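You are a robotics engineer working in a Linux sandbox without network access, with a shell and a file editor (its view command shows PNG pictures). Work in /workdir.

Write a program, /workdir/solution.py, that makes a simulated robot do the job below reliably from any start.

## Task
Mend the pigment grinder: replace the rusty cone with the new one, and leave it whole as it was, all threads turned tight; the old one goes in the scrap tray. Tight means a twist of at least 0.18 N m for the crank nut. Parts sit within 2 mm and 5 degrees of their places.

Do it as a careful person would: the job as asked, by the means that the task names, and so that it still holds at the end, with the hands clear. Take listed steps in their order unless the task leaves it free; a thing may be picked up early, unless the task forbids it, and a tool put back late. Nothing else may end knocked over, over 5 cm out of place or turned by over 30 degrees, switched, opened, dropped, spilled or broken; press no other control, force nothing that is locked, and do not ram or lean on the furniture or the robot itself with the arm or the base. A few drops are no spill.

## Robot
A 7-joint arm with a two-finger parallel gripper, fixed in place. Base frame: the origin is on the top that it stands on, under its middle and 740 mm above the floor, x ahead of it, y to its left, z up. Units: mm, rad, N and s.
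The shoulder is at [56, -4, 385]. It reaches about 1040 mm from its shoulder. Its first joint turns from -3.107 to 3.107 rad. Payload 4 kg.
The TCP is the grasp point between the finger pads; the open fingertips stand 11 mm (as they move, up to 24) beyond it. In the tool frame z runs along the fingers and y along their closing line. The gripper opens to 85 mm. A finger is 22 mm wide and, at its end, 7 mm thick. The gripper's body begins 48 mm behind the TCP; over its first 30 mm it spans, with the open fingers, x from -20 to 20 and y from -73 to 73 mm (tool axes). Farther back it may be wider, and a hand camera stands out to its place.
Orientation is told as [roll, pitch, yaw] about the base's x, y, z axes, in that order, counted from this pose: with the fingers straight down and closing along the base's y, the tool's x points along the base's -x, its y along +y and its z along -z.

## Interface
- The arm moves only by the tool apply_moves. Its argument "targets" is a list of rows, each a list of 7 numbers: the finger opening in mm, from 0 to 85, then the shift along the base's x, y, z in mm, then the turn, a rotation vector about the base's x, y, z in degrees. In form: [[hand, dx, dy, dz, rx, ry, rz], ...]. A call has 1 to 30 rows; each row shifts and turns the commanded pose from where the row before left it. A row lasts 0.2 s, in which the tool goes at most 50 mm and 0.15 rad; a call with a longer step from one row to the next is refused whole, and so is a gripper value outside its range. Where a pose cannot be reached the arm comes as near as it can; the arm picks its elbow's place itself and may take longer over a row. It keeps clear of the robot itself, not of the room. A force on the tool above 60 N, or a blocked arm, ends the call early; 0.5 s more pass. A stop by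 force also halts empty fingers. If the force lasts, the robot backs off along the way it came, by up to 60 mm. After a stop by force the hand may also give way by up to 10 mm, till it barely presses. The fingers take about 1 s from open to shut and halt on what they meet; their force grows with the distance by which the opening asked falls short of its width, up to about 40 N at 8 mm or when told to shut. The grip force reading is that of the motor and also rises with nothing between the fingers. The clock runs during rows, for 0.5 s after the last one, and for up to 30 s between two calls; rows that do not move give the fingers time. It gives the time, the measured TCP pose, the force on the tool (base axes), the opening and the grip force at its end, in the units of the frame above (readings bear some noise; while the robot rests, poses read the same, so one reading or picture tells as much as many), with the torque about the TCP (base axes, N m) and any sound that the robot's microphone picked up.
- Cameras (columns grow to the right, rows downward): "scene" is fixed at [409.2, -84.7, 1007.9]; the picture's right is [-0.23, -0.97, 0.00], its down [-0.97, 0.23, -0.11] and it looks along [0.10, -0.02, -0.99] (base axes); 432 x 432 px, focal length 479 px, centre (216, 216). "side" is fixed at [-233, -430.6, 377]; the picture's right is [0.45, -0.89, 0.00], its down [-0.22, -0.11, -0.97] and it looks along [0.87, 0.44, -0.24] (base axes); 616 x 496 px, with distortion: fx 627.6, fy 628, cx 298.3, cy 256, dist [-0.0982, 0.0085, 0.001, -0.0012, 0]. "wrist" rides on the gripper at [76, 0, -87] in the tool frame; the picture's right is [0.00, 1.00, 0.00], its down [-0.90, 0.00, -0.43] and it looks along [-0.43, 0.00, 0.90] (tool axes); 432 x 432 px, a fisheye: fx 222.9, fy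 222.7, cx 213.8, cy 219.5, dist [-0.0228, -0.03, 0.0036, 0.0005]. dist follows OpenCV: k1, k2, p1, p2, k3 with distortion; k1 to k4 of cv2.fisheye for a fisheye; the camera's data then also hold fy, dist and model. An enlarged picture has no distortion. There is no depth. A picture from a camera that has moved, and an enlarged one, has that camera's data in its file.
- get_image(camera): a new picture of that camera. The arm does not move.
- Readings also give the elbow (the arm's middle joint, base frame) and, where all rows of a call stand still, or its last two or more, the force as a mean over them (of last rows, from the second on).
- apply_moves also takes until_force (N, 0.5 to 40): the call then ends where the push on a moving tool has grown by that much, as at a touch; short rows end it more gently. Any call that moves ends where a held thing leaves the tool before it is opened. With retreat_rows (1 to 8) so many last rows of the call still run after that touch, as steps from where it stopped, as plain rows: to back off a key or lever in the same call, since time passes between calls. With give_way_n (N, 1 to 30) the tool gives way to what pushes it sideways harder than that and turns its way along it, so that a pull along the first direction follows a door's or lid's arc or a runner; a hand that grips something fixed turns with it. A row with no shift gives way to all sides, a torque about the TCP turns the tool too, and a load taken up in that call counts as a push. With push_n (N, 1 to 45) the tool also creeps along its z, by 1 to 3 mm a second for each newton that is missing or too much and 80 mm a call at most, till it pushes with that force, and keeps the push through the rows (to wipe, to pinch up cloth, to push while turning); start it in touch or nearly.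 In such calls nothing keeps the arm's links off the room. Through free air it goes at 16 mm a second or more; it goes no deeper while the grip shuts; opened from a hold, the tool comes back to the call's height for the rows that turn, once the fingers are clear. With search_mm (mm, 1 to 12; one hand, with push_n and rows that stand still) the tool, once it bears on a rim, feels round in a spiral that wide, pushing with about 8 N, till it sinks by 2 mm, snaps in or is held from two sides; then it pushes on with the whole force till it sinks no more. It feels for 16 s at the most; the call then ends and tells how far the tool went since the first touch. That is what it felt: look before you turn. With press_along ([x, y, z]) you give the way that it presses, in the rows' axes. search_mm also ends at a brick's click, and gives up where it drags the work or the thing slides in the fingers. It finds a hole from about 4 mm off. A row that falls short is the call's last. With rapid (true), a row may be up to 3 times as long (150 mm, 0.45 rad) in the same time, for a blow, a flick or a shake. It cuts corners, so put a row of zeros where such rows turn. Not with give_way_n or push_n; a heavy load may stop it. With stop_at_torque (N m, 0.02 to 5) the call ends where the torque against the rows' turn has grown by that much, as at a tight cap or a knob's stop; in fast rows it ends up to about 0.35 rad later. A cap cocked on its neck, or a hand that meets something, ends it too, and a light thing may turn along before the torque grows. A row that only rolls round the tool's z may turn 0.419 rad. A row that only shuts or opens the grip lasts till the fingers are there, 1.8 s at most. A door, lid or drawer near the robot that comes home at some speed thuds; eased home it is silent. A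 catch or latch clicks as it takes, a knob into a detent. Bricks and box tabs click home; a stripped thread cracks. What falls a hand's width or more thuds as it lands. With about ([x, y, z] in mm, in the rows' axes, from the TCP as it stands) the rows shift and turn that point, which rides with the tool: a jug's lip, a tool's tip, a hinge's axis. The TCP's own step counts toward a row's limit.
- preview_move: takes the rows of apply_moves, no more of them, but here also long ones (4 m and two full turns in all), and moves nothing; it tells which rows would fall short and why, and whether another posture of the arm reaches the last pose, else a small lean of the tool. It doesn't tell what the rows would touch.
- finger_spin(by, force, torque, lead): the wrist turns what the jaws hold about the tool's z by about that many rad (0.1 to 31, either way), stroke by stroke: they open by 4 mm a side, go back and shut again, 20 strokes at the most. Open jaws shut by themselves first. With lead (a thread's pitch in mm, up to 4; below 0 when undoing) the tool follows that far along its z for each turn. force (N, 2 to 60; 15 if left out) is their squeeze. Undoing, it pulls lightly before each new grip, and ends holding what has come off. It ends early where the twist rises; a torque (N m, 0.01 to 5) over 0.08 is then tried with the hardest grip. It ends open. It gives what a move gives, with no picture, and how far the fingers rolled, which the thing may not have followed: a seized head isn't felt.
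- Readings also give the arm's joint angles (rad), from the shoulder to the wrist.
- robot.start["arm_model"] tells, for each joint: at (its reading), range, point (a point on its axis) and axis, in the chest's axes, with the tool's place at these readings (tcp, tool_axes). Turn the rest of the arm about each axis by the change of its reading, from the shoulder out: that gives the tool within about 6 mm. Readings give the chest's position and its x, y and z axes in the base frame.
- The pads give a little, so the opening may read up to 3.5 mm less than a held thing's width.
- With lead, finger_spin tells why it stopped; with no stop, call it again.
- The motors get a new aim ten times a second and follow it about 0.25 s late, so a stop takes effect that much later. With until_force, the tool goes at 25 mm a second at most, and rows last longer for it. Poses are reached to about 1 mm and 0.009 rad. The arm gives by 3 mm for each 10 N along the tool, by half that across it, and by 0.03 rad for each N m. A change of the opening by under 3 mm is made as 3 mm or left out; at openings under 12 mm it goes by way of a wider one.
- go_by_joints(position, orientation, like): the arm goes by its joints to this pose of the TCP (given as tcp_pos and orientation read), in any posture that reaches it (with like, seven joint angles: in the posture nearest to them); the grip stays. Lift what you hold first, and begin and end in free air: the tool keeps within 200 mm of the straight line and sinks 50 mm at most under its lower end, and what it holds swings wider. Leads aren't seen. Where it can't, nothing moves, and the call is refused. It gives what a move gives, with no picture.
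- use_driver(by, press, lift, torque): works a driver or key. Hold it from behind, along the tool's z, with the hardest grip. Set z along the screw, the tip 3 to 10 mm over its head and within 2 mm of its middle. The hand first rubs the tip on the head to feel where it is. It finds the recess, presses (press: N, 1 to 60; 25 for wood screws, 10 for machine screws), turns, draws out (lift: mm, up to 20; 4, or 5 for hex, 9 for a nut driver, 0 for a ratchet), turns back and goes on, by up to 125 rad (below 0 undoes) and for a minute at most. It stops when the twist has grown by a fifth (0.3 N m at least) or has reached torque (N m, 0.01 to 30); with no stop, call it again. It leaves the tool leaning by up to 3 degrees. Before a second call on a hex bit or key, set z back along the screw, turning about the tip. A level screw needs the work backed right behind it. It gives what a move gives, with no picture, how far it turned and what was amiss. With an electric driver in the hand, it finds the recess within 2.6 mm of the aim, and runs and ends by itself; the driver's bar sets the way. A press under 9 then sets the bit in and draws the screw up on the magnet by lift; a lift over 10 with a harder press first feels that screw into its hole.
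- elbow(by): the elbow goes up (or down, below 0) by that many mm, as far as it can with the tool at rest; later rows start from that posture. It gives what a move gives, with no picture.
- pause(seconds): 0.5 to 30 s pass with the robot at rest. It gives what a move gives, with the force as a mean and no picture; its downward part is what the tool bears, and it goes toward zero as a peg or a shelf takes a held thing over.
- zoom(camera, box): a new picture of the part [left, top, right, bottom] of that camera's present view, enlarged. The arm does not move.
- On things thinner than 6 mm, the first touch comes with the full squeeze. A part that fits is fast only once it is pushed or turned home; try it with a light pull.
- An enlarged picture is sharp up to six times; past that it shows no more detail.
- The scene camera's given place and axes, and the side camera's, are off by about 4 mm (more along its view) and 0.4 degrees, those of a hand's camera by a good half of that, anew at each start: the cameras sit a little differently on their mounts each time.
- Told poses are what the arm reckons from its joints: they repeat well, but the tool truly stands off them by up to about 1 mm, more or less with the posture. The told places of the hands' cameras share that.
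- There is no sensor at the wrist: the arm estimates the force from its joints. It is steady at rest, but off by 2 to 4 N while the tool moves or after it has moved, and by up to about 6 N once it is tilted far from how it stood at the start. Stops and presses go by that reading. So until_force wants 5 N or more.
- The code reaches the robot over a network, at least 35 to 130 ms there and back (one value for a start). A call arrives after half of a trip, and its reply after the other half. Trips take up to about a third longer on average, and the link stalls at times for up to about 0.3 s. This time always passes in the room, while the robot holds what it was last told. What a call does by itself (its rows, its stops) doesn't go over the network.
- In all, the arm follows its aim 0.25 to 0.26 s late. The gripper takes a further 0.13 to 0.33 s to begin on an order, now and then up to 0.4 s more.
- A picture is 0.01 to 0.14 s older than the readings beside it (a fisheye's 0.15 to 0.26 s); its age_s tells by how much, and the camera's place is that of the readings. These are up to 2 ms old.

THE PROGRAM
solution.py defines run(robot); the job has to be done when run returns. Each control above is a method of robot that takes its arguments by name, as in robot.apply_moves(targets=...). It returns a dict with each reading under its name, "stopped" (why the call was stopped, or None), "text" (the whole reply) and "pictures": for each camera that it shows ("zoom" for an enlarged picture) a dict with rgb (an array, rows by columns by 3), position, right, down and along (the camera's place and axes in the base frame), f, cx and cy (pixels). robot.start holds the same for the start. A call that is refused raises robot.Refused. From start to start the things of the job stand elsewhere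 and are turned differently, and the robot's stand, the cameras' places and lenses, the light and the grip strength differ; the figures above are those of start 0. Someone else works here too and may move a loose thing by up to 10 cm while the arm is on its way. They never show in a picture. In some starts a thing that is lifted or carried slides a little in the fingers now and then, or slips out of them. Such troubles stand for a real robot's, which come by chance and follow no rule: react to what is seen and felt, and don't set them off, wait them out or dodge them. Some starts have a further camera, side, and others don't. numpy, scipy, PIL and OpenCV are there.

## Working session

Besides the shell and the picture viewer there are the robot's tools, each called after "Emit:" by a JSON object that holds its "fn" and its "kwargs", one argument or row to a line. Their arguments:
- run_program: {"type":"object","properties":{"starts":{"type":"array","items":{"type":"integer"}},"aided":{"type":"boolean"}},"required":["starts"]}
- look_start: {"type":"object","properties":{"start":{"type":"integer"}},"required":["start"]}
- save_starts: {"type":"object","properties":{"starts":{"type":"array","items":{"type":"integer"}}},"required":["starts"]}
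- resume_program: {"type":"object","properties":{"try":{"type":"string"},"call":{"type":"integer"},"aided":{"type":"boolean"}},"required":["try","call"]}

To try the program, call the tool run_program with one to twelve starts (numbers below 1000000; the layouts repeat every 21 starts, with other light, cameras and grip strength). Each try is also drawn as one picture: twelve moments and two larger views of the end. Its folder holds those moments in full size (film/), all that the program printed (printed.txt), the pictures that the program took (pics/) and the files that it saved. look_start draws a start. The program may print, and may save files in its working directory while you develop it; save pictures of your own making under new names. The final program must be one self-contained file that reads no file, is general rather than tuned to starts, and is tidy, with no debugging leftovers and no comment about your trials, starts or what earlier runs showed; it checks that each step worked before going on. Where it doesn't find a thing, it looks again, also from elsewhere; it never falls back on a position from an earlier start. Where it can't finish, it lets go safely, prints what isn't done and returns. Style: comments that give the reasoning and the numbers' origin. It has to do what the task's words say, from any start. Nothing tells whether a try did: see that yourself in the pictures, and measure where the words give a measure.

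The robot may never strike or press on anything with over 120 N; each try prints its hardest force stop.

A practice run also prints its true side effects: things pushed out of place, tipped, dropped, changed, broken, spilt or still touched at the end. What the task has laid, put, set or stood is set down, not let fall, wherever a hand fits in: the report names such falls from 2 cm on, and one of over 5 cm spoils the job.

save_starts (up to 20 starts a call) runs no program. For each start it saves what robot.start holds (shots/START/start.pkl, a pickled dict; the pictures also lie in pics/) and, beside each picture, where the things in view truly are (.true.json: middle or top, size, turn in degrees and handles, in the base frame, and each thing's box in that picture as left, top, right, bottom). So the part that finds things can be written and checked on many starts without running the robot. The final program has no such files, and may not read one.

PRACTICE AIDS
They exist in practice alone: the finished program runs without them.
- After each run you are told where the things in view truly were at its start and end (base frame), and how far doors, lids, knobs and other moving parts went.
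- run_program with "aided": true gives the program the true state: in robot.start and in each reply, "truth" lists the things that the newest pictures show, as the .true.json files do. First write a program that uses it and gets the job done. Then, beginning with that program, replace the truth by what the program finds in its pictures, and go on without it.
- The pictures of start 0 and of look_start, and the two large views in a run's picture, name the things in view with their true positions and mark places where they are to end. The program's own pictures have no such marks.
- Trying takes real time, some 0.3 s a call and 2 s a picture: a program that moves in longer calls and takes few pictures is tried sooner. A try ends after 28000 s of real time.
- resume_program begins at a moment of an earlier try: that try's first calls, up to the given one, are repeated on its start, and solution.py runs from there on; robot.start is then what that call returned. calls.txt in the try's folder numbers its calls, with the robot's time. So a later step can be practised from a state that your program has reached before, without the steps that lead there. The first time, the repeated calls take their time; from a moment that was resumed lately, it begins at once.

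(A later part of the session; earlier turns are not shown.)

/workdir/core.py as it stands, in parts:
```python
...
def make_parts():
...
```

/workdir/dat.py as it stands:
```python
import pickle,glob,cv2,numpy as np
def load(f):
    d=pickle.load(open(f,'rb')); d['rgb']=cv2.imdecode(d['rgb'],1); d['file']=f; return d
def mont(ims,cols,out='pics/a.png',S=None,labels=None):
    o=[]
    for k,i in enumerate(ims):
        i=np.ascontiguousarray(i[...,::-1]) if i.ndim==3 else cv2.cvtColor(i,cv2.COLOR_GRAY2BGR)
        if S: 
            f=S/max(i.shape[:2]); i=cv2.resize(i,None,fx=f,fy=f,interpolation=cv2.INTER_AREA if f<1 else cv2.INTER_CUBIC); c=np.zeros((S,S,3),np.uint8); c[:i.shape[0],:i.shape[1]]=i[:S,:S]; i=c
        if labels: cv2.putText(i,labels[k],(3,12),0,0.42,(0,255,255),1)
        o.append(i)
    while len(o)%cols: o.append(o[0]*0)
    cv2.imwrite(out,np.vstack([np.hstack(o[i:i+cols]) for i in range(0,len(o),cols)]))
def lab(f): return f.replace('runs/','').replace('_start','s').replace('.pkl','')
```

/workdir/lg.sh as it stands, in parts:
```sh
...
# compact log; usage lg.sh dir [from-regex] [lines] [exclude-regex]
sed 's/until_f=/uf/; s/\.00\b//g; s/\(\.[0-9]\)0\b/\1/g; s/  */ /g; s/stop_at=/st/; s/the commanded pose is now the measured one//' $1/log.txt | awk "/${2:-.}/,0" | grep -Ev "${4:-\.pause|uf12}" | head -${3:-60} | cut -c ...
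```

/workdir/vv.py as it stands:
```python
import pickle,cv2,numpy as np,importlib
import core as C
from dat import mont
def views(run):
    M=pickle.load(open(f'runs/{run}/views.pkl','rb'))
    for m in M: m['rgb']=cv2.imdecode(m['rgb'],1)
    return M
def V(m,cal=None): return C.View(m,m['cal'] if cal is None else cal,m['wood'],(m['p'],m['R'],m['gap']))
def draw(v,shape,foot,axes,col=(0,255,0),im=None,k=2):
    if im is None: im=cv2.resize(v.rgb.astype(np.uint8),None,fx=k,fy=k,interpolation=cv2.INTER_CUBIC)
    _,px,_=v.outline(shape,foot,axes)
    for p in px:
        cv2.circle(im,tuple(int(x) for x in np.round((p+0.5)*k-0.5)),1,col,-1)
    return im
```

Emit:
{"fn": "run_program", "kwargs": {
  "starts": [0,1,2,3,4,5,7,10,12,13,17,19],
  "aided": true
}}

```text
start 0: the program ran to its end; ended at 606 s after 367 calls; force stops 0; side effects: none; picture: runs/012_start0/film.png
truly, at the start (base frame, mm): pigment grinder middle [435.0, -20.0, 65.0], turned -11.0 degrees; new cone middle [213.0, -12.0, 25.0], turned -17.0 degrees; grinder hopper middle [435.0, -20.0, 68.0], turned -11.0 degrees; hopper cover middle [435.0, -20.0, 95.0], turned -11.0 degrees; grinder crank middle [464.0, -25.0, 121.0], turned -11.0 degrees; crank nut middle [435.0, -20.0, 128.0], turned -11.0 degrees; scrap top [736.0, -11.0, 4.0], turned 7.0 degrees; letter r block middle [200.0, -132.0, 12.0], turned -14.0 degrees
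truly, at the end (base frame, mm): pigment grinder middle [435.0, -19.0, 65.0], turned -11.0 degrees; new cone middle [435.0, -20.0, 63.0], turned -26.0 degrees; grinder hopper middle [434.0, -19.0, 68.0], turned -12.0 degrees; hopper cover middle [435.0, -19.0, 95.0], turned -11.0 degrees; grinder crank middle [464.0, -25.0, 121.0], turned -11.0 degrees; crank nut middle [435.0, -19.0, 128.0], turned 94.0 degrees; rusty cone middle [736.0, -11.0, 21.0], turned -9.0 degrees; scrap top [736.0, -11.0, 4.0], turned 7.0 degrees; grinder leaflet middle [450.0, 181.0, 133.0], turned -1.0 degrees; spares board middle [213.0, -13.0, 9.0], turned -17.0 degrees; letter r block middle [200.0, -132.0, 12.0], turned -14.0 degrees; scrap tray middle [736.0, -11.0, 13.0], turned 7.0 degrees
mishaps: [" Mishap the nut didn't come to bear where it should"]

start 1: the program ran to its end; ended at 563 s after 360 calls; force stops 0; side effects: none; picture: runs/012_start1/film.png
truly, at the start (base frame, mm): pigment grinder middle [459.0, -146.0, 65.0], turned 31.0 degrees; new cone middle [226.0, -43.0, 25.0], turned 154.0 degrees; grinder hopper middle [459.0, -146.0, 68.0], turned 31.0 degrees; hopper cover middle [459.0, -146.0, 95.0], turned 31.0 degrees; grinder crank middle [484.0, -131.0, 121.0], turned 31.0 degrees; crank nut middle [459.0, -146.0, 128.0], turned 31.0 degrees; scrap top [666.0, -54.0, 4.0], turned 8.0 degrees; letter r block middle [150.0, -182.0, 12.0], turned -14.0 degrees
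truly, at the end (base frame, mm): pigment grinder middle [459.0, -146.0, 65.0], turned 31.0 degrees; new cone middle [459.0, -146.0, 63.0], turned 148.0 degrees; grinder hopper middle [459.0, -146.0, 68.0], turned 32.0 degrees; hopper cover middle [459.0, -146.0, 95.0], turned 32.0 degrees; grinder crank middle [485.0, -132.0, 121.0], turned 29.0 degrees; crank nut middle [459.0, -146.0, 128.0], turned 142.0 degrees; rusty cone middle [666.0, -55.0, 21.0], turned 46.0 degrees; scrap top [666.0, -54.0, 4.0], turned 8.0 degrees; grinder leaflet middle [423.0, 132.0, 133.0], turned 0.0 degrees; scrap tray middle [666.0, -54.0, 13.0], turned 8.0 degrees; letter r block middle [150.0, -182.0, 12.0], turned -14.0 degrees; spares board middle [184.0, -34.0, 9.0], turned 12.0 degrees
truly, parts that move: white flat box right back ear turns from 90 (shut) to 0 (open) degrees: 0 at the start, 0 to 0 on the way, 0 at the end; white flat box right lid wing turns from 90 (shut) to 0 (open) degrees: 0 at the start, 0 to 0 on the way, 0 at the end; white flat box right side turns from 90 (shut) to 0 (open) degrees: 0 at the start, 0 to 0 on the way, 0 at the end; white flat box right front ear turns from 90 (shut) to 0 (open) degrees: -0 at the start, -0 to -0 on the way, -0 at the end; white flat box back wall turns from 90 (shut) to 0 (open) degrees: -0 at the start, -0 to -0 on the way, -0 at the end; white flat box lid turns from 90 (shut) to 0 (open) degrees: 0 at the start, 0 to 0 on the way, 0 at the end; white flat box front wall turns from 90 (shut) to 0 (open) degrees: -0 at the start, -0 to -0 on the way, -0 at the end; white flat box wall top turns from 90 (shut) to 0 (open) degrees: -0 at the start, -0 to -0 on the way, -0 at the end
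mishaps: []

start 2: the program ran to its end; ended at 574 s after 360 calls; force stops 0; side effects: none; picture: runs/012_start2/film.png
truly, at the start (base frame, mm): pigment grinder middle [236.0, 490.0, 65.0], turned 128.0 degrees; new cone middle [153.0, 269.0, 23.0], turned 107.0 degrees; grinder hopper middle [236.0, 490.0, 68.0], turned 128.0 degrees; hopper cover middle [236.0, 490.0, 95.0], turned 128.0 degrees; grinder crank middle [218.0, 513.0, 121.0], turned 128.0 degrees; crank nut middle [236.0, 490.0, 128.0], turned 128.0 degrees; scrap top [149.0, 738.0, 4.0], turned 88.0 degrees; grinder leaflet middle [-32.0, 460.0, 133.0], turned 90.0 degrees; letter r block middle [282.0, 200.0, 12.0], turned 76.0 degrees; spares board middle [124.0, 223.0, 9.0], turned 86.0 degrees; scrap tray middle [149.0, 738.0, 13.0], turned 88.0 degrees
truly, at the end (base frame, mm): pigment grinder middle [235.0, 489.0, 65.0], turned 128.0 degrees; new cone middle [235.0, 489.0, 63.0], turned 104.0 degrees; grinder hopper middle [236.0, 490.0, 68.0], turned 128.0 degrees; hopper cover middle [235.0, 489.0, 95.0], turned 138.0 degrees; grinder crank middle [218.0, 512.0, 121.0], turned 128.0 degrees; crank nut middle [235.0, 489.0, 128.0], turned -138.0 degrees; rusty cone middle [149.0, 735.0, 21.0], turned 151.0 degrees; scrap top [149.0, 738.0, 4.0], turned 88.0 degrees; grinder leaflet middle [-32.0, 460.0, 133.0], turned 90.0 degrees; letter r block middle [282.0, 200.0, 12.0], turned 76.0 degrees; scrap tray middle [149.0, 738.0, 13.0], turned 88.0 degrees; spares board middle [124.0, 223.0, 9.0], turned 86.0 degrees
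truly, parts that move: white flat box right back ear turns from 90 (shut) to 0 (open) degrees: 0 at the start, 0 to 0 on the way, 0 at the end; white flat box right side turns from 90 (shut) to 0 (open) degrees: 0 at the start, 0 to 0 on the way, 0 at the end; white flat box right lid wing turns from 90 (shut) to 0 (open) degrees: 0 at the start, 0 to 0 on the way, 0 at the end; white flat box back wall turns from 90 (shut) to 0 (open) degrees: -0 at the start, -0 to -0 on the way, -0 at the end; white flat box right front ear turns from 90 (shut) to 0 (open) degrees: -0 at the start, -0 to -0 on the way, -0 at the end; white flat box front wall turns from 90 (shut) to 0 (open) degrees: -0 at the start, -0 to -0 on the way, -0 at the end; white flat box inner wall turns from 90 (shut) to 0 (open) degrees: -0 at the start, -0 to -0 on the way, -0 at the end; white flat box lid turns from 90 (shut) to 0 (open) degrees: 0 at the start, 0 to 0 on the way, 0 at the end
mishaps: []

start 3: the program ran to its end; ended at 570 s after 359 calls; force stops 0; side effects: none; picture: runs/012_start3/film.png
truly, at the start (base frame, mm): pigment grinder middle [466.0, -44.0, 65.0], turned 47.0 degrees; new cone middle [296.0, -29.0, 22.0], turned 173.0 degrees; grinder hopper middle [466.0, -44.0, 68.0], turned 47.0 degrees; hopper cover middle [466.0, -44.0, 95.0], turned 47.0 degrees; grinder crank middle [486.0, -23.0, 121.0], turned 47.0 degrees; crank nut middle [466.0, -44.0, 128.0], turned 47.0 degrees; scrap top [707.0, -1.0, 4.0], turned -4.0 degrees; etching paper middle [310.0, 420.0, 110.0], its own corners [[405.0, 345.0, 110.0], [405.0, 495.0, 110.0], [215.0, 495.0, 110.0], [215.0, 345.0, 110.0]], 100% lying open; grinder leaflet middle [466.0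, 179.0, 133.0], turned 0.0 degrees; etching paper middle [310.0, 610.0, 110.0], its own corners [[405.0, 535.0, 110.0], [405.0, 685.0, 110.0], [215.0, 685.0, 110.0], [215.0, 535.0, 110.0]], 100% lying open
truly, at the end (base frame, mm): pigment grinder middle [466.0, -44.0, 65.0], turned 47.0 degrees; new cone middle [466.0, -44.0, 63.0], turned 175.0 degrees; grinder hopper middle [466.0, -45.0, 68.0], turned 48.0 degrees; hopper cover middle [466.0, -44.0, 95.0], turned 48.0 degrees; grinder crank middle [487.0, -24.0, 121.0], turned 44.0 degrees; crank nut middle [466.0, -44.0, 128.0], turned 157.0 degrees; rusty cone middle [708.0, -2.0, 21.0], turned 54.0 degrees; scrap top [707.0, -1.0, 4.0], turned -4.0 degrees; grinder leaflet middle [466.0, 179.0, 133.0], turned 0.0 degrees; spares board middle [240.0, 8.0, 9.0], turned 4.0 degrees; scrap tray middle [707.0, -1.0, 13.0], turned -4.0 degrees; letter r block middle [200.0, -132.0, 12.0], turned -14.0 degrees
mishaps: []

start 4: the program ran to its end; ended at 586 s after 360 calls; force stops 0; side effects: none; picture: runs/012_start4/film.png
truly, at the start (base frame, mm): pigment grinder middle [467.0, -96.0, 65.0], turned 20.0 degrees; new cone middle [255.0, -72.0, 22.0], turned -33.0 degrees; grinder hopper middle [467.0, -96.0, 68.0], turned 20.0 degrees; hopper cover middle [467.0, -96.0, 95.0], turned 20.0 degrees; grinder crank middle [494.0, -86.0, 121.0], turned 20.0 degrees; crank nut middle [467.0, -96.0, 128.0], turned 20.0 degrees; scrap top [664.0, -56.0, 4.0], turned -18.0 degrees; letter r block middle [150.0, -182.0, 12.0], turned -14.0 degrees
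truly, at the end (base frame, mm): pigment grinder middle [466.0, -96.0, 65.0], turned 20.0 degrees; new cone middle [466.0, -96.0, 63.0], turned -34.0 degrees; grinder hopper middle [466.0, -96.0, 68.0], turned 20.0 degrees; hopper cover middle [466.0, -96.0, 95.0], turned 10.0 degrees; grinder crank middle [494.0, -86.0, 121.0], turned 21.0 degrees; crank nut middle [466.0, -96.0, 128.0], turned 116.0 degrees; rusty cone middle [664.0, -54.0, 21.0], turned 17.0 degrees; scrap top [664.0, -56.0, 4.0], turned -18.0 degrees; grinder leaflet middle [410.0, 132.0, 133.0], turned 0.0 degrees; scrap tray middle [664.0, -56.0, 13.0], turned -18.0 degrees; spares board middle [195.0, -52.0, 9.0], turned 10.0 degrees; letter r block middle [150.0, -182.0, 12.0], turned -14.0 degrees
mishaps: []

start 5: the program ran to its end; ended at 577 s after 359 calls; force stops 0; side effects: none; picture: runs/012_start5/film.png
truly, at the start (base frame, mm): pigment grinder middle [392.0, -70.0, 65.0], turned 33.0 degrees; new cone middle [250.0, 22.0, 25.0], turned -2.0 degrees; grinder hopper middle [392.0, -70.0, 68.0], turned 33.0 degrees; hopper cover middle [392.0, -70.0, 95.0], turned 33.0 degrees; grinder crank middle [417.0, -54.0, 121.0], turned 33.0 degrees; crank nut middle [392.0, -70.0, 128.0], turned 33.0 degrees; scrap top [734.0, -2.0, 4.0], turned -2.0 degrees; etching paper middle [310.0, 420.0, 110.0], its own corners [[405.0, 345.0, 110.0], [405.0, 495.0, 110.0], [215.0, 495.0, 110.0], [215.0, 345.0, 110.0]], 100% lying open; grinder leaflet middle [460.0, 182.0, 133.0], turned 0.0 degrees; etching paper middle [310.0, 610.0, 110.0], its own corners [[405.0, 535.0, 110.0], [405.0, 685.0, 110.0], [215.0, 685.0, 110.0], [215.0, 535.0, 110.0]], 100%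 lying open
truly, at the end (base frame, mm): pigment grinder middle [392.0, -70.0, 65.0], turned 33.0 degrees; new cone middle [393.0, -70.0, 63.0], turned -21.0 degrees; grinder hopper middle [393.0, -70.0, 68.0], turned 33.0 degrees; hopper cover middle [393.0, -70.0, 95.0], turned 32.0 degrees; grinder crank middle [418.0, -56.0, 121.0], turned 28.0 degrees; crank nut middle [392.0, -70.0, 128.0], turned 138.0 degrees; rusty cone middle [735.0, -3.0, 21.0], turned 44.0 degrees; scrap top [734.0, -2.0, 4.0], turned -2.0 degrees; letter r block middle [200.0, -132.0, 12.0], turned -14.0 degrees; spares board middle [250.0, 22.0, 9.0], turned -2.0 degrees; grinder leaflet middle [460.0, 182.0, 133.0], turned 0.0 degrees
mishaps: []

start 7: the program ran to its end; ended at 626 s after 409 calls; force stops 0; side effects: none; picture: runs/012_start7/film.png
truly, at the start (base frame, mm): pigment grinder middle [487.0, -92.0, 65.0], turned -20.0 degrees; new cone middle [242.0, -45.0, 25.0], turned -151.0 degrees; grinder hopper middle [487.0, -92.0, 68.0], turned -20.0 degrees; hopper cover middle [487.0, -92.0, 95.0], turned -20.0 degrees; grinder crank middle [514.0, -102.0, 121.0], turned -20.0 degrees; crank nut middle [487.0, -92.0, 128.0], turned -20.0 degrees; scrap top [678.0, -1.0, 4.0], turned 15.0 degrees; letter r block middle [150.0, -182.0, 12.0], turned -14.0 degrees
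truly, at the end (base frame, mm): pigment grinder middle [487.0, -92.0, 65.0], turned -20.0 degrees; new cone middle [486.0, -92.0, 63.0], turned -149.0 degrees; grinder hopper middle [487.0, -93.0, 68.0], turned -21.0 degrees; hopper cover middle [487.0, -92.0, 95.0], turned -21.0 degrees; grinder crank middle [514.0, -102.0, 121.0], turned -20.0 degrees; crank nut middle [487.0, -92.0, 128.0], turned 89.0 degrees; rusty cone middle [678.0, -2.0, 21.0], turned -43.0 degrees; scrap top [678.0, -1.0, 4.0], turned 15.0 degrees; grinder leaflet middle [378.0, 139.0, 133.0], turned 0.0 degrees; scrap tray middle [678.0, -1.0, 13.0], turned 15.0 degrees; spares board middle [198.0, -31.0, 9.0], turned 13.0 degrees; letter r block middle [150.0, -182.0, 12.0], turned -14.0 degrees
truly, parts that move: white flat box right back ear turns from 90 (shut) to 0 (open) degrees: 0 at the start, 0 to 0 on the way, 0 at the end; white flat box right lid wing turns from 90 (shut) to 0 (open) degrees: 0 at the start, 0 to 0 on the way, 0 at the end; white flat box right side turns from 90 (shut) to 0 (open) degrees: 0 at the start, 0 to 0 on the way, 0 at the end; watercolour tin lid turns from 0 (shut) to 112 (open) degrees: 112 at the start, 112 to 112 on the way, 112 at the end
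mishaps: [" Mishap the nut didn't come to bear where it should", ' Mishap the nut slipped out of the fingers', ' Mishap the rusty cone slipped out of the fingers']

start 10: the program ran to its end; ended at 619 s after 381 calls; force stops 0; side effects: none; picture: runs/012_start10/film.png
truly, at the start (base frame, mm): pigment grinder middle [320.0, 360.0, 65.0], turned 81.0 degrees; new cone middle [128.0, 244.0, 22.0], turned 147.0 degrees; grinder hopper middle [320.0, 360.0, 68.0], turned 81.0 degrees; hopper cover middle [320.0, 360.0, 95.0], turned 81.0 degrees; grinder crank middle [324.0, 389.0, 121.0], turned 81.0 degrees; crank nut middle [320.0, 360.0, 128.0], turned 81.0 degrees; scrap top [470.0, 553.0, 4.0], turned 43.0 degrees; letter r block middle [199.0, 83.0, 12.0], turned 31.0 degrees
truly, at the end (base frame, mm): pigment grinder middle [320.0, 360.0, 65.0], turned 81.0 degrees; new cone middle [319.0, 360.0, 63.0], turned 122.0 degrees; grinder hopper middle [319.0, 360.0, 68.0], turned 81.0 degrees; hopper cover middle [320.0, 360.0, 95.0], turned 77.0 degrees; grinder crank middle [323.0, 389.0, 121.0], turned 83.0 degrees; crank nut middle [320.0, 360.0, 128.0], turned 148.0 degrees; rusty cone middle [470.0, 553.0, 21.0], turned 77.0 degrees; scrap top [470.0, 553.0, 4.0], turned 43.0 degrees; grinder leaflet middle [154.0, 494.0, 133.0], turned 47.0 degrees; scrap tray middle [470.0, 553.0, 13.0], turned 43.0 degrees; spares board middle [95.0, 203.0, 9.0], turned 52.0 degrees; letter r block middle [199.0, 83.0, 12.0], turned 31.0 degrees
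mishaps: [' Mishap the crank slipped out of the fingers', ' MOVED grinder crank (354.00 505.00 17.00) -104.00 -> (357.0', ' MOVED grinder leaflet (161.00 489.00 133.00) 45.00 -> (155.']

start 12: the program ran to its end; ended at 507 s after 192 calls; force stops 0; side effects: none; picture: runs/012_start12/film.png
truly, at the start (base frame, mm): pigment grinder middle [224.0, 481.0, 65.0], turned 135.0 degrees; new cone middle [177.0, 274.0, 23.0], turned -125.0 degrees; grinder hopper middle [224.0, 481.0, 68.0], turned 135.0 degrees; hopper cover middle [224.0, 481.0, 95.0], turned 135.0 degrees; grinder crank middle [203.0, 502.0, 121.0], turned 135.0 degrees; crank nut middle [224.0, 481.0, 128.0], turned 135.0 degrees; scrap top [154.0, 738.0, 4.0], turned 79.0 degrees; letter r block middle [282.0, 200.0, 12.0], turned 76.0 degrees; spares board middle [136.0, 227.0, 9.0], turned 95.0 degrees
truly, at the end (base frame, mm): pigment grinder middle [224.0, 481.0, 65.0], turned 135.0 degrees; new cone middle [177.0, 274.0, 23.0], turned -125.0 degrees; grinder hopper middle [224.0, 481.0, 68.0], turned 135.0 degrees; hopper cover middle [224.0, 481.0, 95.0], turned 138.0 degrees; grinder crank middle [289.0, 368.0, 15.0], turned 57.0 degrees; crank nut middle [246.0, 597.0, 9.0], turned 157.0 degrees; scrap top [154.0, 738.0, 4.0], turned 79.0 degrees; grinder leaflet middle [-31.0, 450.0, 133.0], turned 89.0 degrees; etching paper middle [-270.0, 310.0, 110.0], its own corners [[-195.0, 405.0, 110.0], [-345.0, 405.0, 110.0], [-345.0, 215.0, 110.0], [-195.0, 215.0, 110.0]], 100% lying open
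Stopped: the cover is nowhere to be seen standing. Not done: take off the cover; take off the hopper; put the rusty cone into the scrap tray; fit the new cone; fit the hopper; fit the cover; fit the crank; screw on the nut and tighten it.
mishaps: [' Mishap the cover slipped out of the fingers', ' Failure the cover is nowhere to be seen standing']

start 13: the program ran to its end; ended at 662 s after 379 calls; force stops 0; side effects: none; picture: runs/012_start13/film.png
truly, at the start (base frame, mm): pigment grinder middle [236.0, 493.0, 65.0], turned 113.0 degrees; new cone middle [162.0, 277.0, 22.0], turned -164.0 degrees; grinder hopper middle [236.0, 493.0, 68.0], turned 113.0 degrees; hopper cover middle [236.0, 493.0, 95.0], turned 113.0 degrees; grinder crank middle [224.0, 520.0, 121.0], turned 113.0 degrees; crank nut middle [236.0, 493.0, 128.0], turned 113.0 degrees; scrap top [154.0, 714.0, 4.0], turned 95.0 degrees; grinder leaflet middle [-32.0, 460.0, 133.0], turned 90.0 degrees; etching paper middle [-270.0, 310.0, 110.0], its own corners [[-195.0, 405.0, 110.0], [-345.0, 405.0, 110.0], [-345.0, 215.0, 110.0], [-195.0, 215.0, 110.0]], 100% lying open; scrap tray middle [154.0, 714.0, 13.0], turned 95.0 degrees
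truly, at the end (base frame, mm): pigment grinder middle [236.0, 493.0, 65.0], turned 113.0 degrees; new cone middle [236.0, 493.0, 63.0], turned -167.0 degrees; grinder hopper middle [236.0, 493.0, 68.0], turned 110.0 degrees; hopper cover middle [236.0, 493.0, 95.0], turned 112.0 degrees; grinder crank middle [224.0, 520.0, 121.0], turned 114.0 degrees; crank nut middle [236.0, 493.0, 128.0], turned -152.0 degrees; rusty cone middle [154.0, 714.0, 21.0], turned 121.0 degrees; scrap top [154.0, 714.0, 4.0], turned 95.0 degrees; grinder leaflet middle [-32.0, 460.0, 133.0], turned 90.0 degrees; scrap tray middle [154.0, 714.0, 13.0], turned 95.0 degrees; letter r block middle [282.0, 200.0, 12.0], turned 76.0 degrees; spares board middle [157.0, 224.0, 9.0], turned 97.0 degrees
mishaps: [" Mishap the nut can't be made out"]

start 17: the program ran to its end; ended at 564 s after 360 calls; force stops 0; side effects: none; picture: runs/012_start17/film.png
truly, at the start (base frame, mm): pigment grinder middle [536.0, -107.0, 65.0], turned 29.0 degrees; new cone middle [261.0, -25.0, 22.0], turned -87.0 degrees; grinder hopper middle [536.0, -107.0, 68.0], turned 29.0 degrees; hopper cover middle [536.0, -107.0, 95.0], turned 29.0 degrees; grinder crank middle [562.0, -93.0, 121.0], turned 29.0 degrees; crank nut middle [536.0, -107.0, 128.0], turned 29.0 degrees; scrap top [686.0, -50.0, 4.0], turned -6.0 degrees; grinder leaflet middle [388.0, 130.0, 133.0], turned 1.0 degrees; etching paper middle [310.0, 370.0, 110.0], its own corners [[405.0, 295.0, 110.0], [405.0, 445.0, 110.0], [215.0, 445.0, 110.0], [215.0, 295.0, 110.0]], 100% lying open
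truly, at the end (base frame, mm): pigment grinder middle [536.0, -107.0, 65.0], turned 29.0 degrees; new cone middle [536.0, -107.0, 63.0], turned -92.0 degrees; grinder hopper middle [535.0, -108.0, 68.0], turned 24.0 degrees; hopper cover middle [536.0, -108.0, 95.0], turned 27.0 degrees; grinder crank middle [562.0, -94.0, 121.0], turned 28.0 degrees; crank nut middle [536.0, -107.0, 128.0], turned 132.0 degrees; rusty cone middle [686.0, -50.0, 21.0], turned 37.0 degrees; scrap top [686.0, -50.0, 4.0], turned -6.0 degrees; scrap tray middle [686.0, -50.0, 13.0], turned -6.0 degrees; grinder leaflet middle [388.0, 130.0, 133.0], turned 1.0 degrees; letter r block middle [200.0, -182.0, 12.0], turned -14.0 degrees; spares board middle [210.0, -35.0, 9.0], turned 6.0 degrees
truly, parts that move: white flat box right back ear turns from 90 (shut) to 0 (open) degrees: 0 at the start, 0 to 0 on the way, 0 at the end; white flat box right lid wing turns from 90 (shut) to 0 (open) degrees: 0 at the start, 0 to 0 on the way, 0 at the end; white flat box right side turns from 90 (shut) to 0 (open) degrees: 0 at the start, 0 to 0 on the way, 0 at the end
mishaps: []

start 19: the program ran to its end; ended at 621 s after 374 calls; force stops 0; side effects: none; picture: runs/012_start19/film.png
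truly, at the start (base frame, mm): pigment grinder middle [233.0, 488.0, 65.0], turned 117.0 degrees; new cone middle [154.0, 235.0, 25.0], turned 110.0 degrees; grinder hopper middle [233.0, 488.0, 68.0], turned 117.0 degrees; hopper cover middle [233.0, 488.0, 95.0], turned 117.0 degrees; grinder crank middle [219.0, 514.0, 121.0], turned 117.0 degrees; crank nut middle [233.0, 488.0, 128.0], turned 117.0 degrees; scrap top [159.0, 662.0, 4.0], turned 72.0 degrees; letter r block middle [282.0, 200.0, 12.0], turned 76.0 degrees; scrap tray middle [159.0, 662.0, 13.0], turned 72.0 degrees; spares board middle [154.0, 235.0, 9.0], turned 110.0 degrees; grinder leaflet middle [-32.0, 442.0, 133.0], turned 90.0 degrees
truly, at the end (base frame, mm): pigment grinder middle [233.0, 488.0, 65.0], turned 117.0 degrees; new cone middle [233.0, 487.0, 63.0], turned 112.0 degrees; grinder hopper middle [232.0, 488.0, 68.0], turned 109.0 degrees; hopper cover middle [232.0, 488.0, 95.0], turned 116.0 degrees; grinder crank middle [219.0, 514.0, 121.0], turned 117.0 degrees; crank nut middle [233.0, 488.0, 128.0], turned -138.0 degrees; rusty cone middle [159.0, 662.0, 21.0], turned 128.0 degrees; scrap top [159.0, 662.0, 4.0], turned 72.0 degrees; scrap tray middle [159.0, 662.0, 13.0], turned 72.0 degrees; grinder leaflet middle [-32.0, 442.0, 133.0], turned 90.0 degrees; spares board middle [153.0, 235.0, 9.0], turned 110.0 degrees; letter r block middle [282.0, 200.0, 12.0], turned 76.0 degrees
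truly, parts that move: white flat box right back ear turns from 90 (shut) to 0 (open) degrees: 0 at the start, 0 to 0 on the way, 0 at the end; white flat box right side turns from 90 (shut) to 0 (open) degrees: 0 at the start, 0 to 0 on the way, 0 at the end; white flat box right lid wing turns from 90 (shut) to 0 (open) degrees: 0 at the start, 0 to 0 on the way, 0 at the end; white flat box right front ear turns from 90 (shut) to 0 (open) degrees: -0 at the start, -0 to -0 on the way, -0 at the end; watercolour tin lid turns from 0 (shut) to 112 (open) degrees: 112 at the start, 112 to 112 on the way, 112 at the end
mishaps: [' MOVED grinder hopper (288.00 260.00 22.00) 96.00 -> (227.00', " Mishap the hopper isn't where it was"]
```

```bash
cd /workdir; c(){ sed 's/until_f=/uf/; s/\.00\b//g; s/\(\.[0-9]\)0\b/\1/g; s/  */ /g; s/the commanded pose is now the measured one//; s/the push on the tool grew by the amount asked/TOUCH/' | cut -c1-170; }; for s in 0 7; do echo == $s; grep -B7 -A3 '!!' runs/012_start$s/log.txt | grep -v uf12 | c | head -48; done
```

```text
== 0
 178 .c97 1 uf25 (436.8 -16 166.4) F (1.1 -0.2 -1.3) tz 0.1 gap 27.5 
 179 free_spot nut ([555.2 -25.9 0.0] -0.05)
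 184 hold nut [4.1 0.2 29.0] gap 27.5
 184 sight_held nut v16 0.7 grasp [4.1 0.2 29.0] R(0.7,-1.9,y-114.7) err[2.4 -0.2 1.9] ttilt 0 tyaw 3.0
 186 .c103 10 uf7 (551.4 -23.7 47) F (-1.7 0.2 7) tz 0.08 gap 27.5 
 188 .c104 11 uf10 (551.9 -23.6 47.3) F (-0.6 0 6.5) tz 0.16 gap 27.5 
 188 lower 18.26
 188 !! Mishap the nut didn't come to bear where it should
 188 > park nut
 188 free_spot nut ([321.2 -97.9 0.0] -0.36)
 194 hold nut [4.4 -0.2 29.0] gap 27.5
== 7
 164 .c97 1 uf25 (490.3 -92.1 165.8) F (-0.9 -1.2 -0.9) tz -0.22 gap 28.1 
 165 free_spot nut ([602.1 -128.2 0.0] -0.23)
 170 hold nut [2.5 0.2 31.1] gap 28.1
 170 sight_held nut v16 0.8 grasp [2.5 0.2 31.1] R(0.2,0.5,y-115.5) err[1.1 -0.4 -0.5] ttilt 0 tyaw -9.0
 173 .c103 7 uf7 (602.8 -127.4 44.9) F (3.1 -2.2 1.2) tz 0.03 gap 28.1 
 175 .c104 9 uf10 (602.4 -127.3 44.6) F (2.9 -2.4 0.3) tz -0.01 gap 28.1 
 175 lower 13.44
 175 !! Mishap the nut didn't come to bear where it should
 175 > park nut
 175 free_spot nut ([362.1 -146.2 0.0] -0.45)
 180 hold nut [2.2 -0.2 31.1] gap 28.1
 180 sight_held nut v17 0.76 grasp [2.2 -0.2 31.1] R(-0.6,-1.1,y-128.7) err[0.9 -0.1 0.1] ttilt 2 tyaw -22.0
 182 .c110 7 uf7 (358.1 -145 40.9) F (-0.7 -1.3 -0.5) tz 0.01 gap 16.3 stopped in row 2: the held thing left the tool; 
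 182 !! Mishap the nut slipped out of the fingers
 182 > park nut
 182 > find nut
 192 measure nut True v20 0.78 [360.4 -148.6 0.3] R(0.0,0.0,y-0.0) err[2.4 -0.6 0.3] ttilt 0 tyaw -11.0
--
 303 sight rusty cone True v50 0.56 [487.6 -91.6 46.0] R(0.0,0.0,y0.0) err[0.6 0.4 0.0] ttilt 0 tyaw -20.0
 305 .c211 6 uf12 (487.3 -92.2 91.7) F (0.5 -1.4 -0.2) tz 0.14 gap 46 
 305 sight rusty cone True v51 0.51 [487.6 -91.9 46.0] R(0.0,0.0,y0.0) err[0.6 0.1 0.0] ttilt 0 tyaw -20.0
 307 sight rusty cone True v52 0.45 [487.3 -92.1 46.0] R(0.0,0.0,y0.0) err[1.3 -0.1 0.0] ttilt 0 tyaw -21.0
 307 hold rusty cone [-0.3 0.3 46.0] gap 21.6
 311 .c215 18 uf25 (487.1 -91.8 180.6) F (-0.8 -1.1 -3.9) tz -0.13 gap 21.6 
 314 .c218 6 (618.2 -2.3 228.9) F (-0.5 -0.7 0) tz 0.04 gap 9.9 heard: thud | stopped in row 5: the held thing left the tool; 
 314 !! Mishap the rusty cone slipped out of the fingers
 314 > scrap
 314 > find rusty cone
 322 measure rusty cone True v55 0.74 [591.8 -28.1 1.0] R(0.0,0.0,y-0.0) err[1.8 -0.1 1.0] ttilt 0 tyaw -31.0
```

```bash
cd /workdir && c(){ sed 's/until_f=/uf/; s/\.00\b//g; s/\(\.[0-9]\)0\b/\1/g; s/  */ /g; s/the commanded pose is now the measured one//; s/the push on the tool grew by the amount asked/TOUCH/' | cut -c1-170; }; for s in 10 12 13; do echo == $s; grep -B4 -A4 '!!' runs/012_start$s/log.txt | grep -v uf12 | c | head -36; done; grep -h "^\[(" runs/012_start0/log.txt | cut -c1-500
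```

```text
== 10
 202 sight crank True v21 0.7 [318.9 360.6 106.0] R(0.0,0.0,y90.1) err[-1.1 0.9 3.0] ttilt 3 tyaw 90.0
 204 sight crank True v22 0.7 [319.0 360.5 106.0] R(0.0,0.0,y89.9) err[-1.0 0.8 3.0] ttilt 3 tyaw 90.0
 204 hold crank [-0.1 -0.2 24.9] gap 22.4
 206 .c120 6 uf25 (319.5 361.4 160) F (0 -1 -1.1) tz 0.04 gap 10 heard: thud | stopped in row 6: the held thing left the tool; 
 206 !! Mishap the crank slipped out of the fingers
 206 > park crank
 206 > find crank
 207 !! MOVED grinder crank (354 505 17) -104 -> (357 505 15) -106 0
 223 measure crank True v26 0.86 [364.6 534.0 0.6] R(0.0,0.0,y-106.7) err[-0.5 0.8 0.6] ttilt 0 tyaw -106.0
 230 sight crank True v27 0.78 [364.7 534.0 0.6] R(0.0,0.0,y-107.0) err[-0.4 0.8 0.6] ttilt 0 tyaw -106.0
 232 .c135 8 uf12 (364 533.9 59.8) F (-1.3 -1.7 -0.6) tz 0.21 gap 45.9 
 232 sight crank True v28 0.78 [364.8 533.9 0.6] R(0.0,0.0,y-107.0) err[-0.3 0.7 0.6] ttilt 0 tyaw -106.0
 235 !! MOVED grinder leaflet (161 489 133) 45 -> (155 493 133) 47 0
 235 .c137 9 uf12 (364.8 533.5 26) F (1.2 -3 1.1) tz 0.19 gap 45.9 
 235 sight crank True v29 0.74 [364.7 534.1 0.6] R(0.0,0.0,y-106.9) err[-0.4 0.9 0.6] ttilt 0 tyaw -106.0
 237 sight crank True v30 0.74 [364.2 534.0 0.6] R(0.0,0.0,y-106.3) err[-0.8 0.8 0.6] ttilt 0 tyaw -106.0
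 237 hold crank [0.3 -0.4 25.1] gap 22.4
== 12
 228 sight cover True v28 0.55 [224.5 480.9 84.0] R(0.0,0.0,y0.0) err[0.5 -0.1 0.0] ttilt 0 tyaw 135.0
 230 sight cover False v29 0.35 [224.5 480.9 84.0] R(0.0,0.0,y0.0) err[0.5 -0.1 0.0] ttilt 0 tyaw 139.0
 230 hold cover [1.1 0.2 34.8] gap 20.9
 232 .c141 11 uf25 (224.6 480.1 139.3) F (-0.6 -1.1 -0.2) tz -0.37 gap 9.4 stopped in row 5: the held thing left the tool; 
 232 !! Mishap the cover slipped out of the fingers
 232 > park cover
 232 > find cover
 498 !! Failure the cover is nowhere to be seen standing
 498 > clear_away
 507 END cpu 223.54 tray [155.0 736.4 0.0] crank angle 90.31 {'pigment grinder': ([224.0, 481.0, 65.0], 135.0, 0), 'grinder crank': ([289.0, 368.0, 15.0], 57.0, 0)}
== 13
 584 .c361 1 (234.5 493.1 184.8) F (-1.2 -0.7 0.4) tz -0.02 gap 52.3 stops so far: 1
 586 .c362 3 (202.7 506.8 185.4) F (-1.1 -0.9 -0.8) tz 0 gap 52.3 stops so far: 1
 587 .c364 4 (268.1 483.1 184.8) F (-1 -0.2 0.5) tz 0.06 gap 52.3 stops so far: 1
 587 measure nut False v86 0.54 [234.8 494.4 120.3] R(0.0,0.0,y-0.0) err[-1.2 1.4 0.3] ttilt 0 tyaw -150.0
 587 !! Mishap the nut can't be made out
 587 > screw_on
 593 .c366 15 (235.5 494.8 184.8) F (0.9 -1.4 0.5) tz -0.03 gap 52.3 stops so far: 1
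 595 .c367 3 (235.4 494.9 180.1) F (-0.2 0.1 1) tz 0.03 gap 52.3 stops so far: 1
 595 sight_grinder True v87 0.55 0.4 [234.8 494.3 0.0] err[-1.2 1.3 -0.0]
[('wrist_torque', [0.08, 0.27, 0.16]), ('finger_gap', 41.1), ('grip_force', 0.0), ('joint angles', [0.34, 0.63, 0.553, 2.101, -0.607, 0.569, -0.515]), ('elbow', [298.0, 78.0, 722.8]), ('chest position', [-0.2, 0.1, 384.8]), ('chest axes', [[1.0, 0.0, 0.0], [0.0, 1.0, 0.0], [0.0, 0.0, 1.0]]), ('fingers rolled', 2.147), ('strokes', 4)]
```

```bash
cd /workdir && for s in 3 6 8; do grep mean_twist runs/010_start$s/log.txt | tail -1 | cut -c1-120; done; for s in 0 1 2 3 4 5 7 10 13 17 19; do echo "== $s $(grep -E 'sight crank' runs/012_start$s/log.txt | tail -1 | sed 's/.*R(/R(/')"; grep -E "tighten|measure nut|stops so far: 1" runs/012_start$s/log.txt | grep -v "\.c" | sed 's/\.00//g; s/  */ /g' | tail -4| cut -c1-130; done; grep -m1 -B3 -A1 "stops so far" runs/012_start13/log.txt | cut -c1-260
```

```text
  781  mean_twist -0.30 ((120.00 145.00) (106.00 47.00) (0.00 48.00))
  754  mean_twist -0.16 ((120.00 104.00) (106.00 2.00) (0.00 4.00))
  745  mean_twist 0.07 ((120.00 -174.00) (106.00 90.00) (0.00 91.00))
== 0 R(0.0,0.0,y-11.3) err[0.6 -0.5 4.0] ttilt 3 tyaw -11.0
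 583 tighten (2.15 True) ((120 98) (106 -11) (0 -11)) (-11 -11 -11)
 596 tighten (0.04 True) ((120 94) (106 -11) (0 -11)) (-11 -11 -11)
 602 measure nut True v85 0.76 [435.7 -19.8 121.1] R(0.0,0.0,y0.0) err[0.7 -0.8 1.1] ttilt 0 tyaw 94.0
== 1 R(0.0,0.0,y30.1) err[0.1 -0.5 4.0] ttilt 3 tyaw 30.0
 540 tighten (1.97 True) ((120 145) (106 29) (0 31)) (31 31 31)
 553 tighten (0.04 True) ((120 142) (106 29) (0 31)) (31 31 31)
 559 measure nut True v84 0.76 [459.2 -146.2 119.8] R(0.0,0.0,y-0.0) err[0.2 -0.2 -0.2] ttilt 0 tyaw 142.0
== 2 R(0.0,0.0,y128.2) err[0.9 -0.3 3.0] ttilt 3 tyaw 128.0
 552 tighten (2.29 True) ((120 -134) (106 128) (0 128)) (128 128 128)
 564 tighten (0.04 True) ((120 -138) (106 128) (0 128)) (128 128 128)
 569 measure nut True v84 0.73 [236.2 489.1 120.2] R(0.0,0.0,y0.0) err[1.2 0.1 0.2] ttilt 0 tyaw -138.0
== 3 R(0.0,0.0,y44.5) err[-0.0 -0.8 4.0] ttilt 3 tyaw 45.0
 548 tighten (1.97 True) ((120 160) (106 44) (0 47)) (47 47 47)
 560 tighten (0.02 True) ((120 157) (106 44) (0 47)) (47 47 47)
 566 measure nut True v84 0.67 [466.1 -45.1 120.1] R(0.0,0.0,y-0.0) err[0.1 -1.1 0.1] ttilt 0 tyaw 157.0
== 4 R(0.0,0.0,y21.1) err[-0.6 -1.7 4.0] ttilt 3 tyaw 20.0
 563 tighten (1.97 True) ((120 119) (106 21) (0 20)) (20 20 20)
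 576 tighten (0.02 True) ((120 116) (106 21) (0 20)) (20 20 20)
 582 measure nut True v84 0.74 [466.3 -96.6 120.6] R(0.0,0.0,y-0.0) err[0.3 -0.6 0.6] ttilt 0 tyaw 116.0
== 5 R(0.0,0.0,y29.9) err[-0.6 -0.4 3.0] ttilt 3 tyaw 30.0
 555 tighten (2.15 True) ((120 142) (106 28) (0 33)) (33 33 33)
 567 tighten (0.02 True) ((120 138) (106 28) (0 33)) (33 33 33)
 574 measure nut True v84 0.78 [392.4 -70.3 120.0] R(0.0,0.0,y-0.0) err[0.4 -0.3 0.0] ttilt 0 tyaw 138.0
== 7 R(0.0,0.0,y-20.6) err[0.7 0.1 3.0] ttilt 3 tyaw -20.0
 192 measure nut True v20 0.78 [360.4 -148.6 0.3] R(0.0,0.0,y-0.0) err[2.4 -0.6 0.3] ttilt 0 tyaw -11.0
 604 tighten (1.97 True) ((120 91) (106 -20) (0 -20)) (-20 -20 -20)
 616 tighten (0.02 True) ((120 89) (106 -20) (0 -20)) (-20 -20 -20)
 622 measure nut True v100 0.74 [487.5 -92.6 119.6] R(0.0,0.0,y-0.0) err[0.5 -0.6 -0.4] ttilt 0 tyaw 89.0
== 10 R(0.0,0.0,y81.8) err[-0.8 1.2 3.0] ttilt 3 tyaw 82.0
 597 tighten (1.97 True) ((120 151) (106 83) (0 81)) (81 81 81)
 610 tighten (0.04 True) ((120 148) (106 83) (0 81)) (81 81 81)
 616 measure nut True v92 0.81 [319.2 360.7 119.6] R(0.0,0.0,y0.0) err[-0.8 0.7 -0.4] ttilt 0 tyaw 148.0
== 13 R(0.0,0.0,y113.6) err[-1.2 0.5 3.0] ttilt 3 tyaw 114.0
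 610 tighten (0.37 True) ((120 -150) (106 114) (0 113)) (113 113 113)
 642 tighten (5.24 True) ((120 -152) (106 114) (0 113)) (113 113 113)
 654 tighten (0.02 True) ((120 -152) (106 114) (0 113)) (113 113 113)
 659 measure nut True v89 0.76 [234.9 494.6 120.6] R(0.0,0.0,y-0.0) err[-1.1 1.6 0.6] ttilt 0 tyaw -152.0
== 17 R(0.0,0.0,y28.4) err[-0.2 0.1 3.0] ttilt 3 tyaw 28.0
 543 tighten (2.23 True) ((120 133) (106 28) (0 29)) (29 29 29)
 555 tighten (0.04 True) ((120 132) (106 28) (0 29)) (29 29 29)
 560 measure nut True v84 0.78 [536.1 -106.7 120.2] R(0.0,0.0,y-0.0) err[0.1 0.3 0.2] ttilt 0 tyaw 132.0
== 19 R(0.0,0.0,y116.8) err[-0.2 -0.2 3.0] ttilt 3 tyaw 117.0
 600 tighten (2.15 True) ((120 -138) (106 117) (0 117)) (117 117 117)
 612 tighten (0 True) ((120 -138) (106 117) (0 117)) (117 117 117)
 617 measure nut True v88 0.75 [231.9 488.5 121.5] R(0.9,0.5,y-0.0) err[-1.1 0.5 1.5] ttilt 0 tyaw -138.0
   25  calibrate (113.00 113.00 113.00) [-2.3 0.8 -3.7] [-0.7 -0.2 -0.2] [235.1 494.4 0.0] err[-0.9 1.4 -0.0]
   31  sight_base R(0.0,0.0,y22.6) 113.00
   39  > find new cone
   46   .c31 7  (126.20 304.50 252.50) F (0.00 0.10 1.00) tz -0.16 gap 85.00 stops so far: 1 | stopped in row 4: the arm was blocked (arm near the robot's body); the commanded pose is now the measured one
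   48   .c33 6  (193.30 279.50 133.50) F (-0.20 0.40 -0.40) tz -0.07 gap 85.00 stops so far: 1
```

```bash
cd /workdir && python - <<'E'
from vv import *
ims=[];L=[]
parts={p.name:p for p in C.make_parts()}
for run,ns,name in (('012_start12',(28,29),'cover'),('012_start10',(24,28),'crank'),('012_start13',(85,86),'nut')):
    M=views(run)
    for n in ns:
        m=M[n]; v=V(m); f,a=M[n+1]['parts'][name]
        if name=='cover': f,a=m['parts'][name]
        ims.append(draw(v,parts[name].shape,f,a)); L.append(f'{run} {n} {m["tag"]}')
mont(ims,3,'pics/a.png',450,L)
E
```

```text
(no output)
```

View /workdir/pics/a.png

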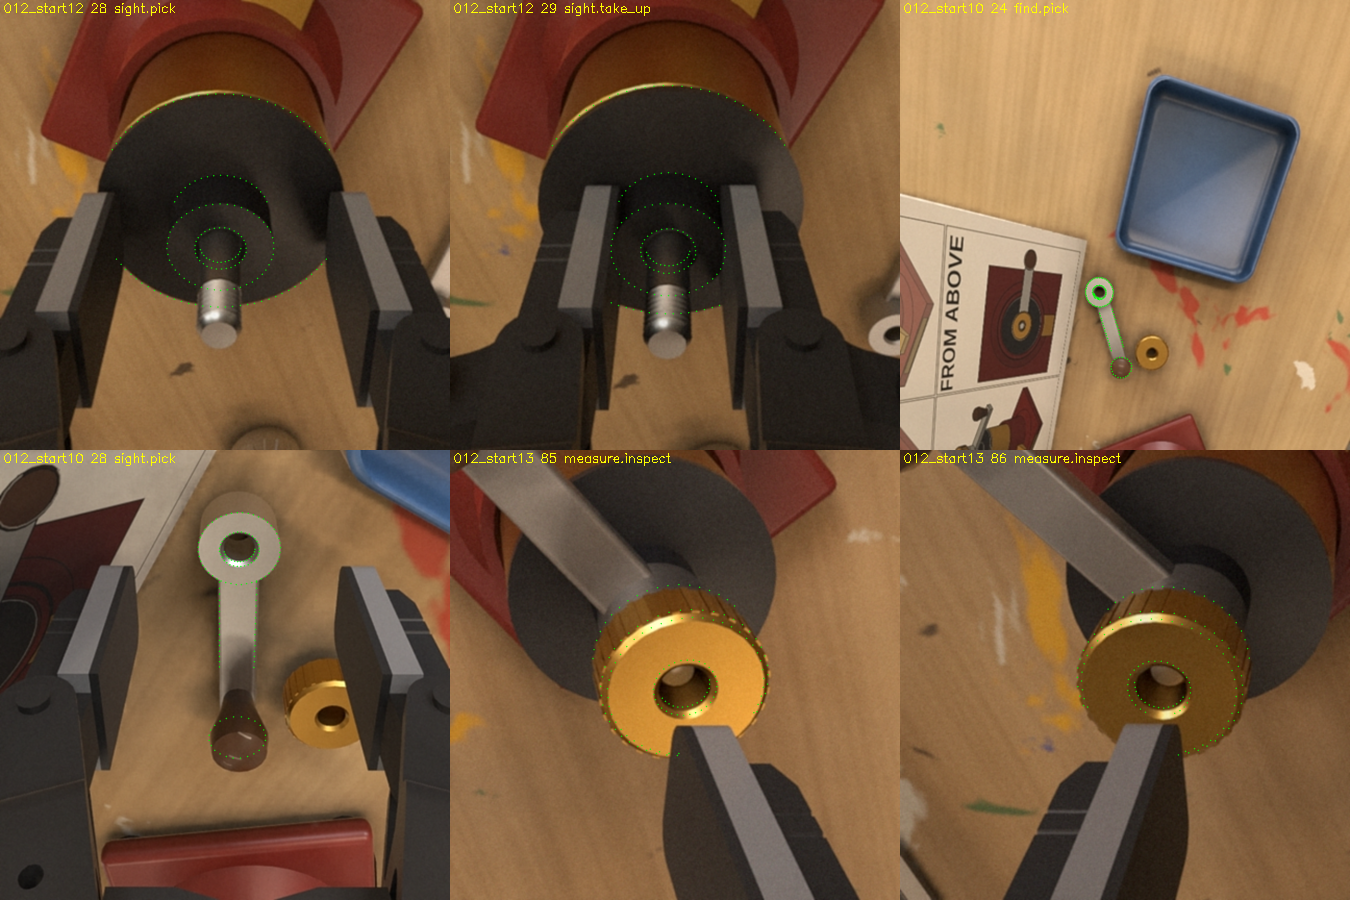

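```bash
cd /workdir && c(){ sed 's/until_f=/uf/; s/\.00\b//g; s/\(\.[0-9]\)0\b/\1/g; s/  */ /g; s/the commanded pose is now the measured one//; s/the push on the tool grew by the amount asked/TOUCH/' | cut -c1-150; }; for s in 0 1 2 3 4 5 7 10 13 17 19; do echo "$s $(grep sight_base runs/012_start$s/log.txt | sed 's/.*,y//' | tr '\n' ' ') $(grep END runs/012_start$s/log.txt | sed 's/.*crank angle//; s/{.*//') $(grep 'sight_held crank' runs/012_start$s/log.txt | tail -1 | sed 's/.*grasp//')"; done; awk '/> fit crank/,/> screw_on/' runs/012_start5/log.txt | c | tail -9; sed -n '25,36p' runs/012_start13/calls.txt | cut -c1-200; grep -E "measure new" runs/012_start*/log.txt | c | sed 's/.*start//; s/log.txt.*cone//'
```

```text
0 79.2) -11.00 79.2) -11.00   -89.52   [1.3 0.5 25.5] R(0.3,-0.1,y-10.2) err[0.5 -0.2 0.6] ttilt 0 tyaw -11.0
1 31.5) 31.00 31.5) 31.00   -0.83   [0.1 0.0 24.8] R(-0.1,0.8,y31.2) err[-0.5 -0.2 -0.2] ttilt 0 tyaw 30.0
2 37.9) 128.00 38.0) 128.00   90.12   [1.0 -0.4 24.8] R(-0.1,0.3,y127.4) err[0.3 -0.5 0.0] ttilt 0 tyaw 128.0
3 47.5) 47.00 47.5) 47.00   -1.03   [0.7 0.3 25.2] R(0.5,0.3,y46.9) err[-0.5 0.5 0.1] ttilt 0 tyaw 47.0
4 20.2) 20.00 20.3) 20.00   0.24   [1.8 0.1 24.7] R(1.2,-0.4,y20.6) err[-1.0 -0.4 -0.4] ttilt 0 tyaw 20.0
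5 32.5) 33.00 30.8) 33.00   -0.93   [1.3 0.3 24.6] R(0.3,0.4,y29.8) err[-0.2 -0.2 0.4] ttilt 0 tyaw 30.0
7 69.5) -20.00 69.4) -20.00   -89.56   [0.2 0.4 24.8] R(-0.3,0.9,y-19.9) err[1.1 0.3 5.0] ttilt 3 tyaw -19.0
10 80.9) 81.00 80.9) 81.00   0.16   [0.1 0.1 24.7] R(0.2,-0.9,y81.1) err[-0.6 -0.0 0.2] ttilt 0 tyaw 81.0
13 22.6) 113.00 22.6) 113.00   90.55   [0.9 -0.1 24.8] R(-0.6,-0.5,y113.2) err[-1.0 0.2 0.4] ttilt 0 tyaw 114.0
17 29.5) 29.00 28.5) 29.00   -0.07   [0.5 -0.6 25.2] R(-0.3,-0.0,y27.8) err[-0.2 0.6 0.1] ttilt 0 tyaw 28.0
19 27.0) 117.00 27.1) 117.00   90.32   [0.8 -0.3 24.8] R(-0.8,-0.0,y117.2) err[-0.4 -0.9 -0.3] ttilt 0 tyaw 117.0
 405 sight_grinder True v74 0.52 0.74 [392.5 -70.4 0.0] err[0.5 -0.4 -0.0]
 405 hold crank [1.3 0.3 24.6] gap 22.5
 405 sight_held crank v75 0.83 grasp [1.3 0.3 24.6] R(0.3,0.4,y29.8) err[-0.2 -0.2 0.4] ttilt 0 tyaw 30.0
 410 .c283 5 uf7 (390.3 -71.1 146.3) F (1.9 -1.8 0.2) tz 0.23 gap 22.5 
 411 .c284 3 uf12 (390.5 -70.8 135.7) F (1.7 0 2.9) tz 0.07 gap 22.5 
 412 .c285 6 uf7 (390.4 -70.8 130.5) F (0.6 -1.9 1.7) tz 0 gap 22.5 
 412 lower -0.07
 415 sight crank True v76 0.68 [392.1 -70.1 106.0] R(0.0,0.0,y29.9) err[-0.6 -0.4 3.0] ttilt 3 tyaw 30.0
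 415 > screw_on
25 37.0 s zoom
26 38.8 s apply_moves
27 38.8 s zoom
28 40.6 s apply_moves
29 40.7 s zoom
30 44.7 s apply_moves
31 46.0 s apply_moves
32 46.1 s zoom
33 47.9 s apply_moves
34 48.0 s zoom
35 53.0 s apply_moves
36 54.0 s apply_moves
0/ True v13 0.74 [212.9 -12.2 7.6] R(0.0,0.0,y-0.0) err[-0.1 -0.2 -0.4] ttilt 0 tyaw -17.0
1/ True v13 0.78 [224.9 -43.5 7.3] R(0.0,0.0,y-0.0) err[-1.1 -0.5 -0.7] ttilt 0 tyaw 154.0
10/ True v13 0.78 [124.6 240.1 5.7] R(-12.9,10.7,y-0.9) err[-3.4 -3.9 0.7] ttilt 17 tyaw 147.0
12/ True v13 0.8 [173.5 270.1 5.9] R(-13.2,14.7,y-0.2) err[-3.5 -3.9 -0.1] ttilt 20 tyaw -125.0
13/ False v13 0.43 [161.5 272.8 6.0] R(-20.9,-1.1,y0.2) err[-0.5 -4.2 1.0] ttilt 17 tyaw -164.0
13/ True v15 0.73 [162.4 272.9 6.0] R(-17.1,-2.5,y-0.2) err[0.4 -4.1 1.0] ttilt 17 tyaw -164.0
17/ True v13 0.73 [255.5 -24.7 6.3] R(-2.1,18.3,y0.0) err[-5.5 0.3 1.3] ttilt 18 tyaw -87.0
19/ True v13 0.65 [152.7 235.1 8.1] R(0.9,0.7,y-0.0) err[-1.3 0.1 0.1] ttilt 0 tyaw 110.0
2/ True v13 0.87 [152.2 262.9 7.1] R(-21.3,1.6,y0.1) err[-0.8 -6.1 1.1] ttilt 22 tyaw 107.0
3/ True v13 0.84 [291.7 -30.6 4.7] R(-1.0,15.7,y-0.0) err[-4.3 -1.6 -0.3] ttilt 16 tyaw 173.0
4/ True v13 0.71 [249.8 -73.1 5.5] R(-2.1,15.2,y-0.1) err[-5.2 -1.1 0.5] ttilt 15 tyaw -33.0
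5/ True v13 0.78 [250.0 21.7 8.2] R(0.0,0.0,y0.0) err[-0.0 -0.3 0.2] ttilt 0 tyaw -2.0
7/ True v13 0.81 [242.9 -45.1 7.3] R(0.0,0.0,y0.0) err[0.9 -0.1 -0.7] ttilt 0 tyaw -151.0
```

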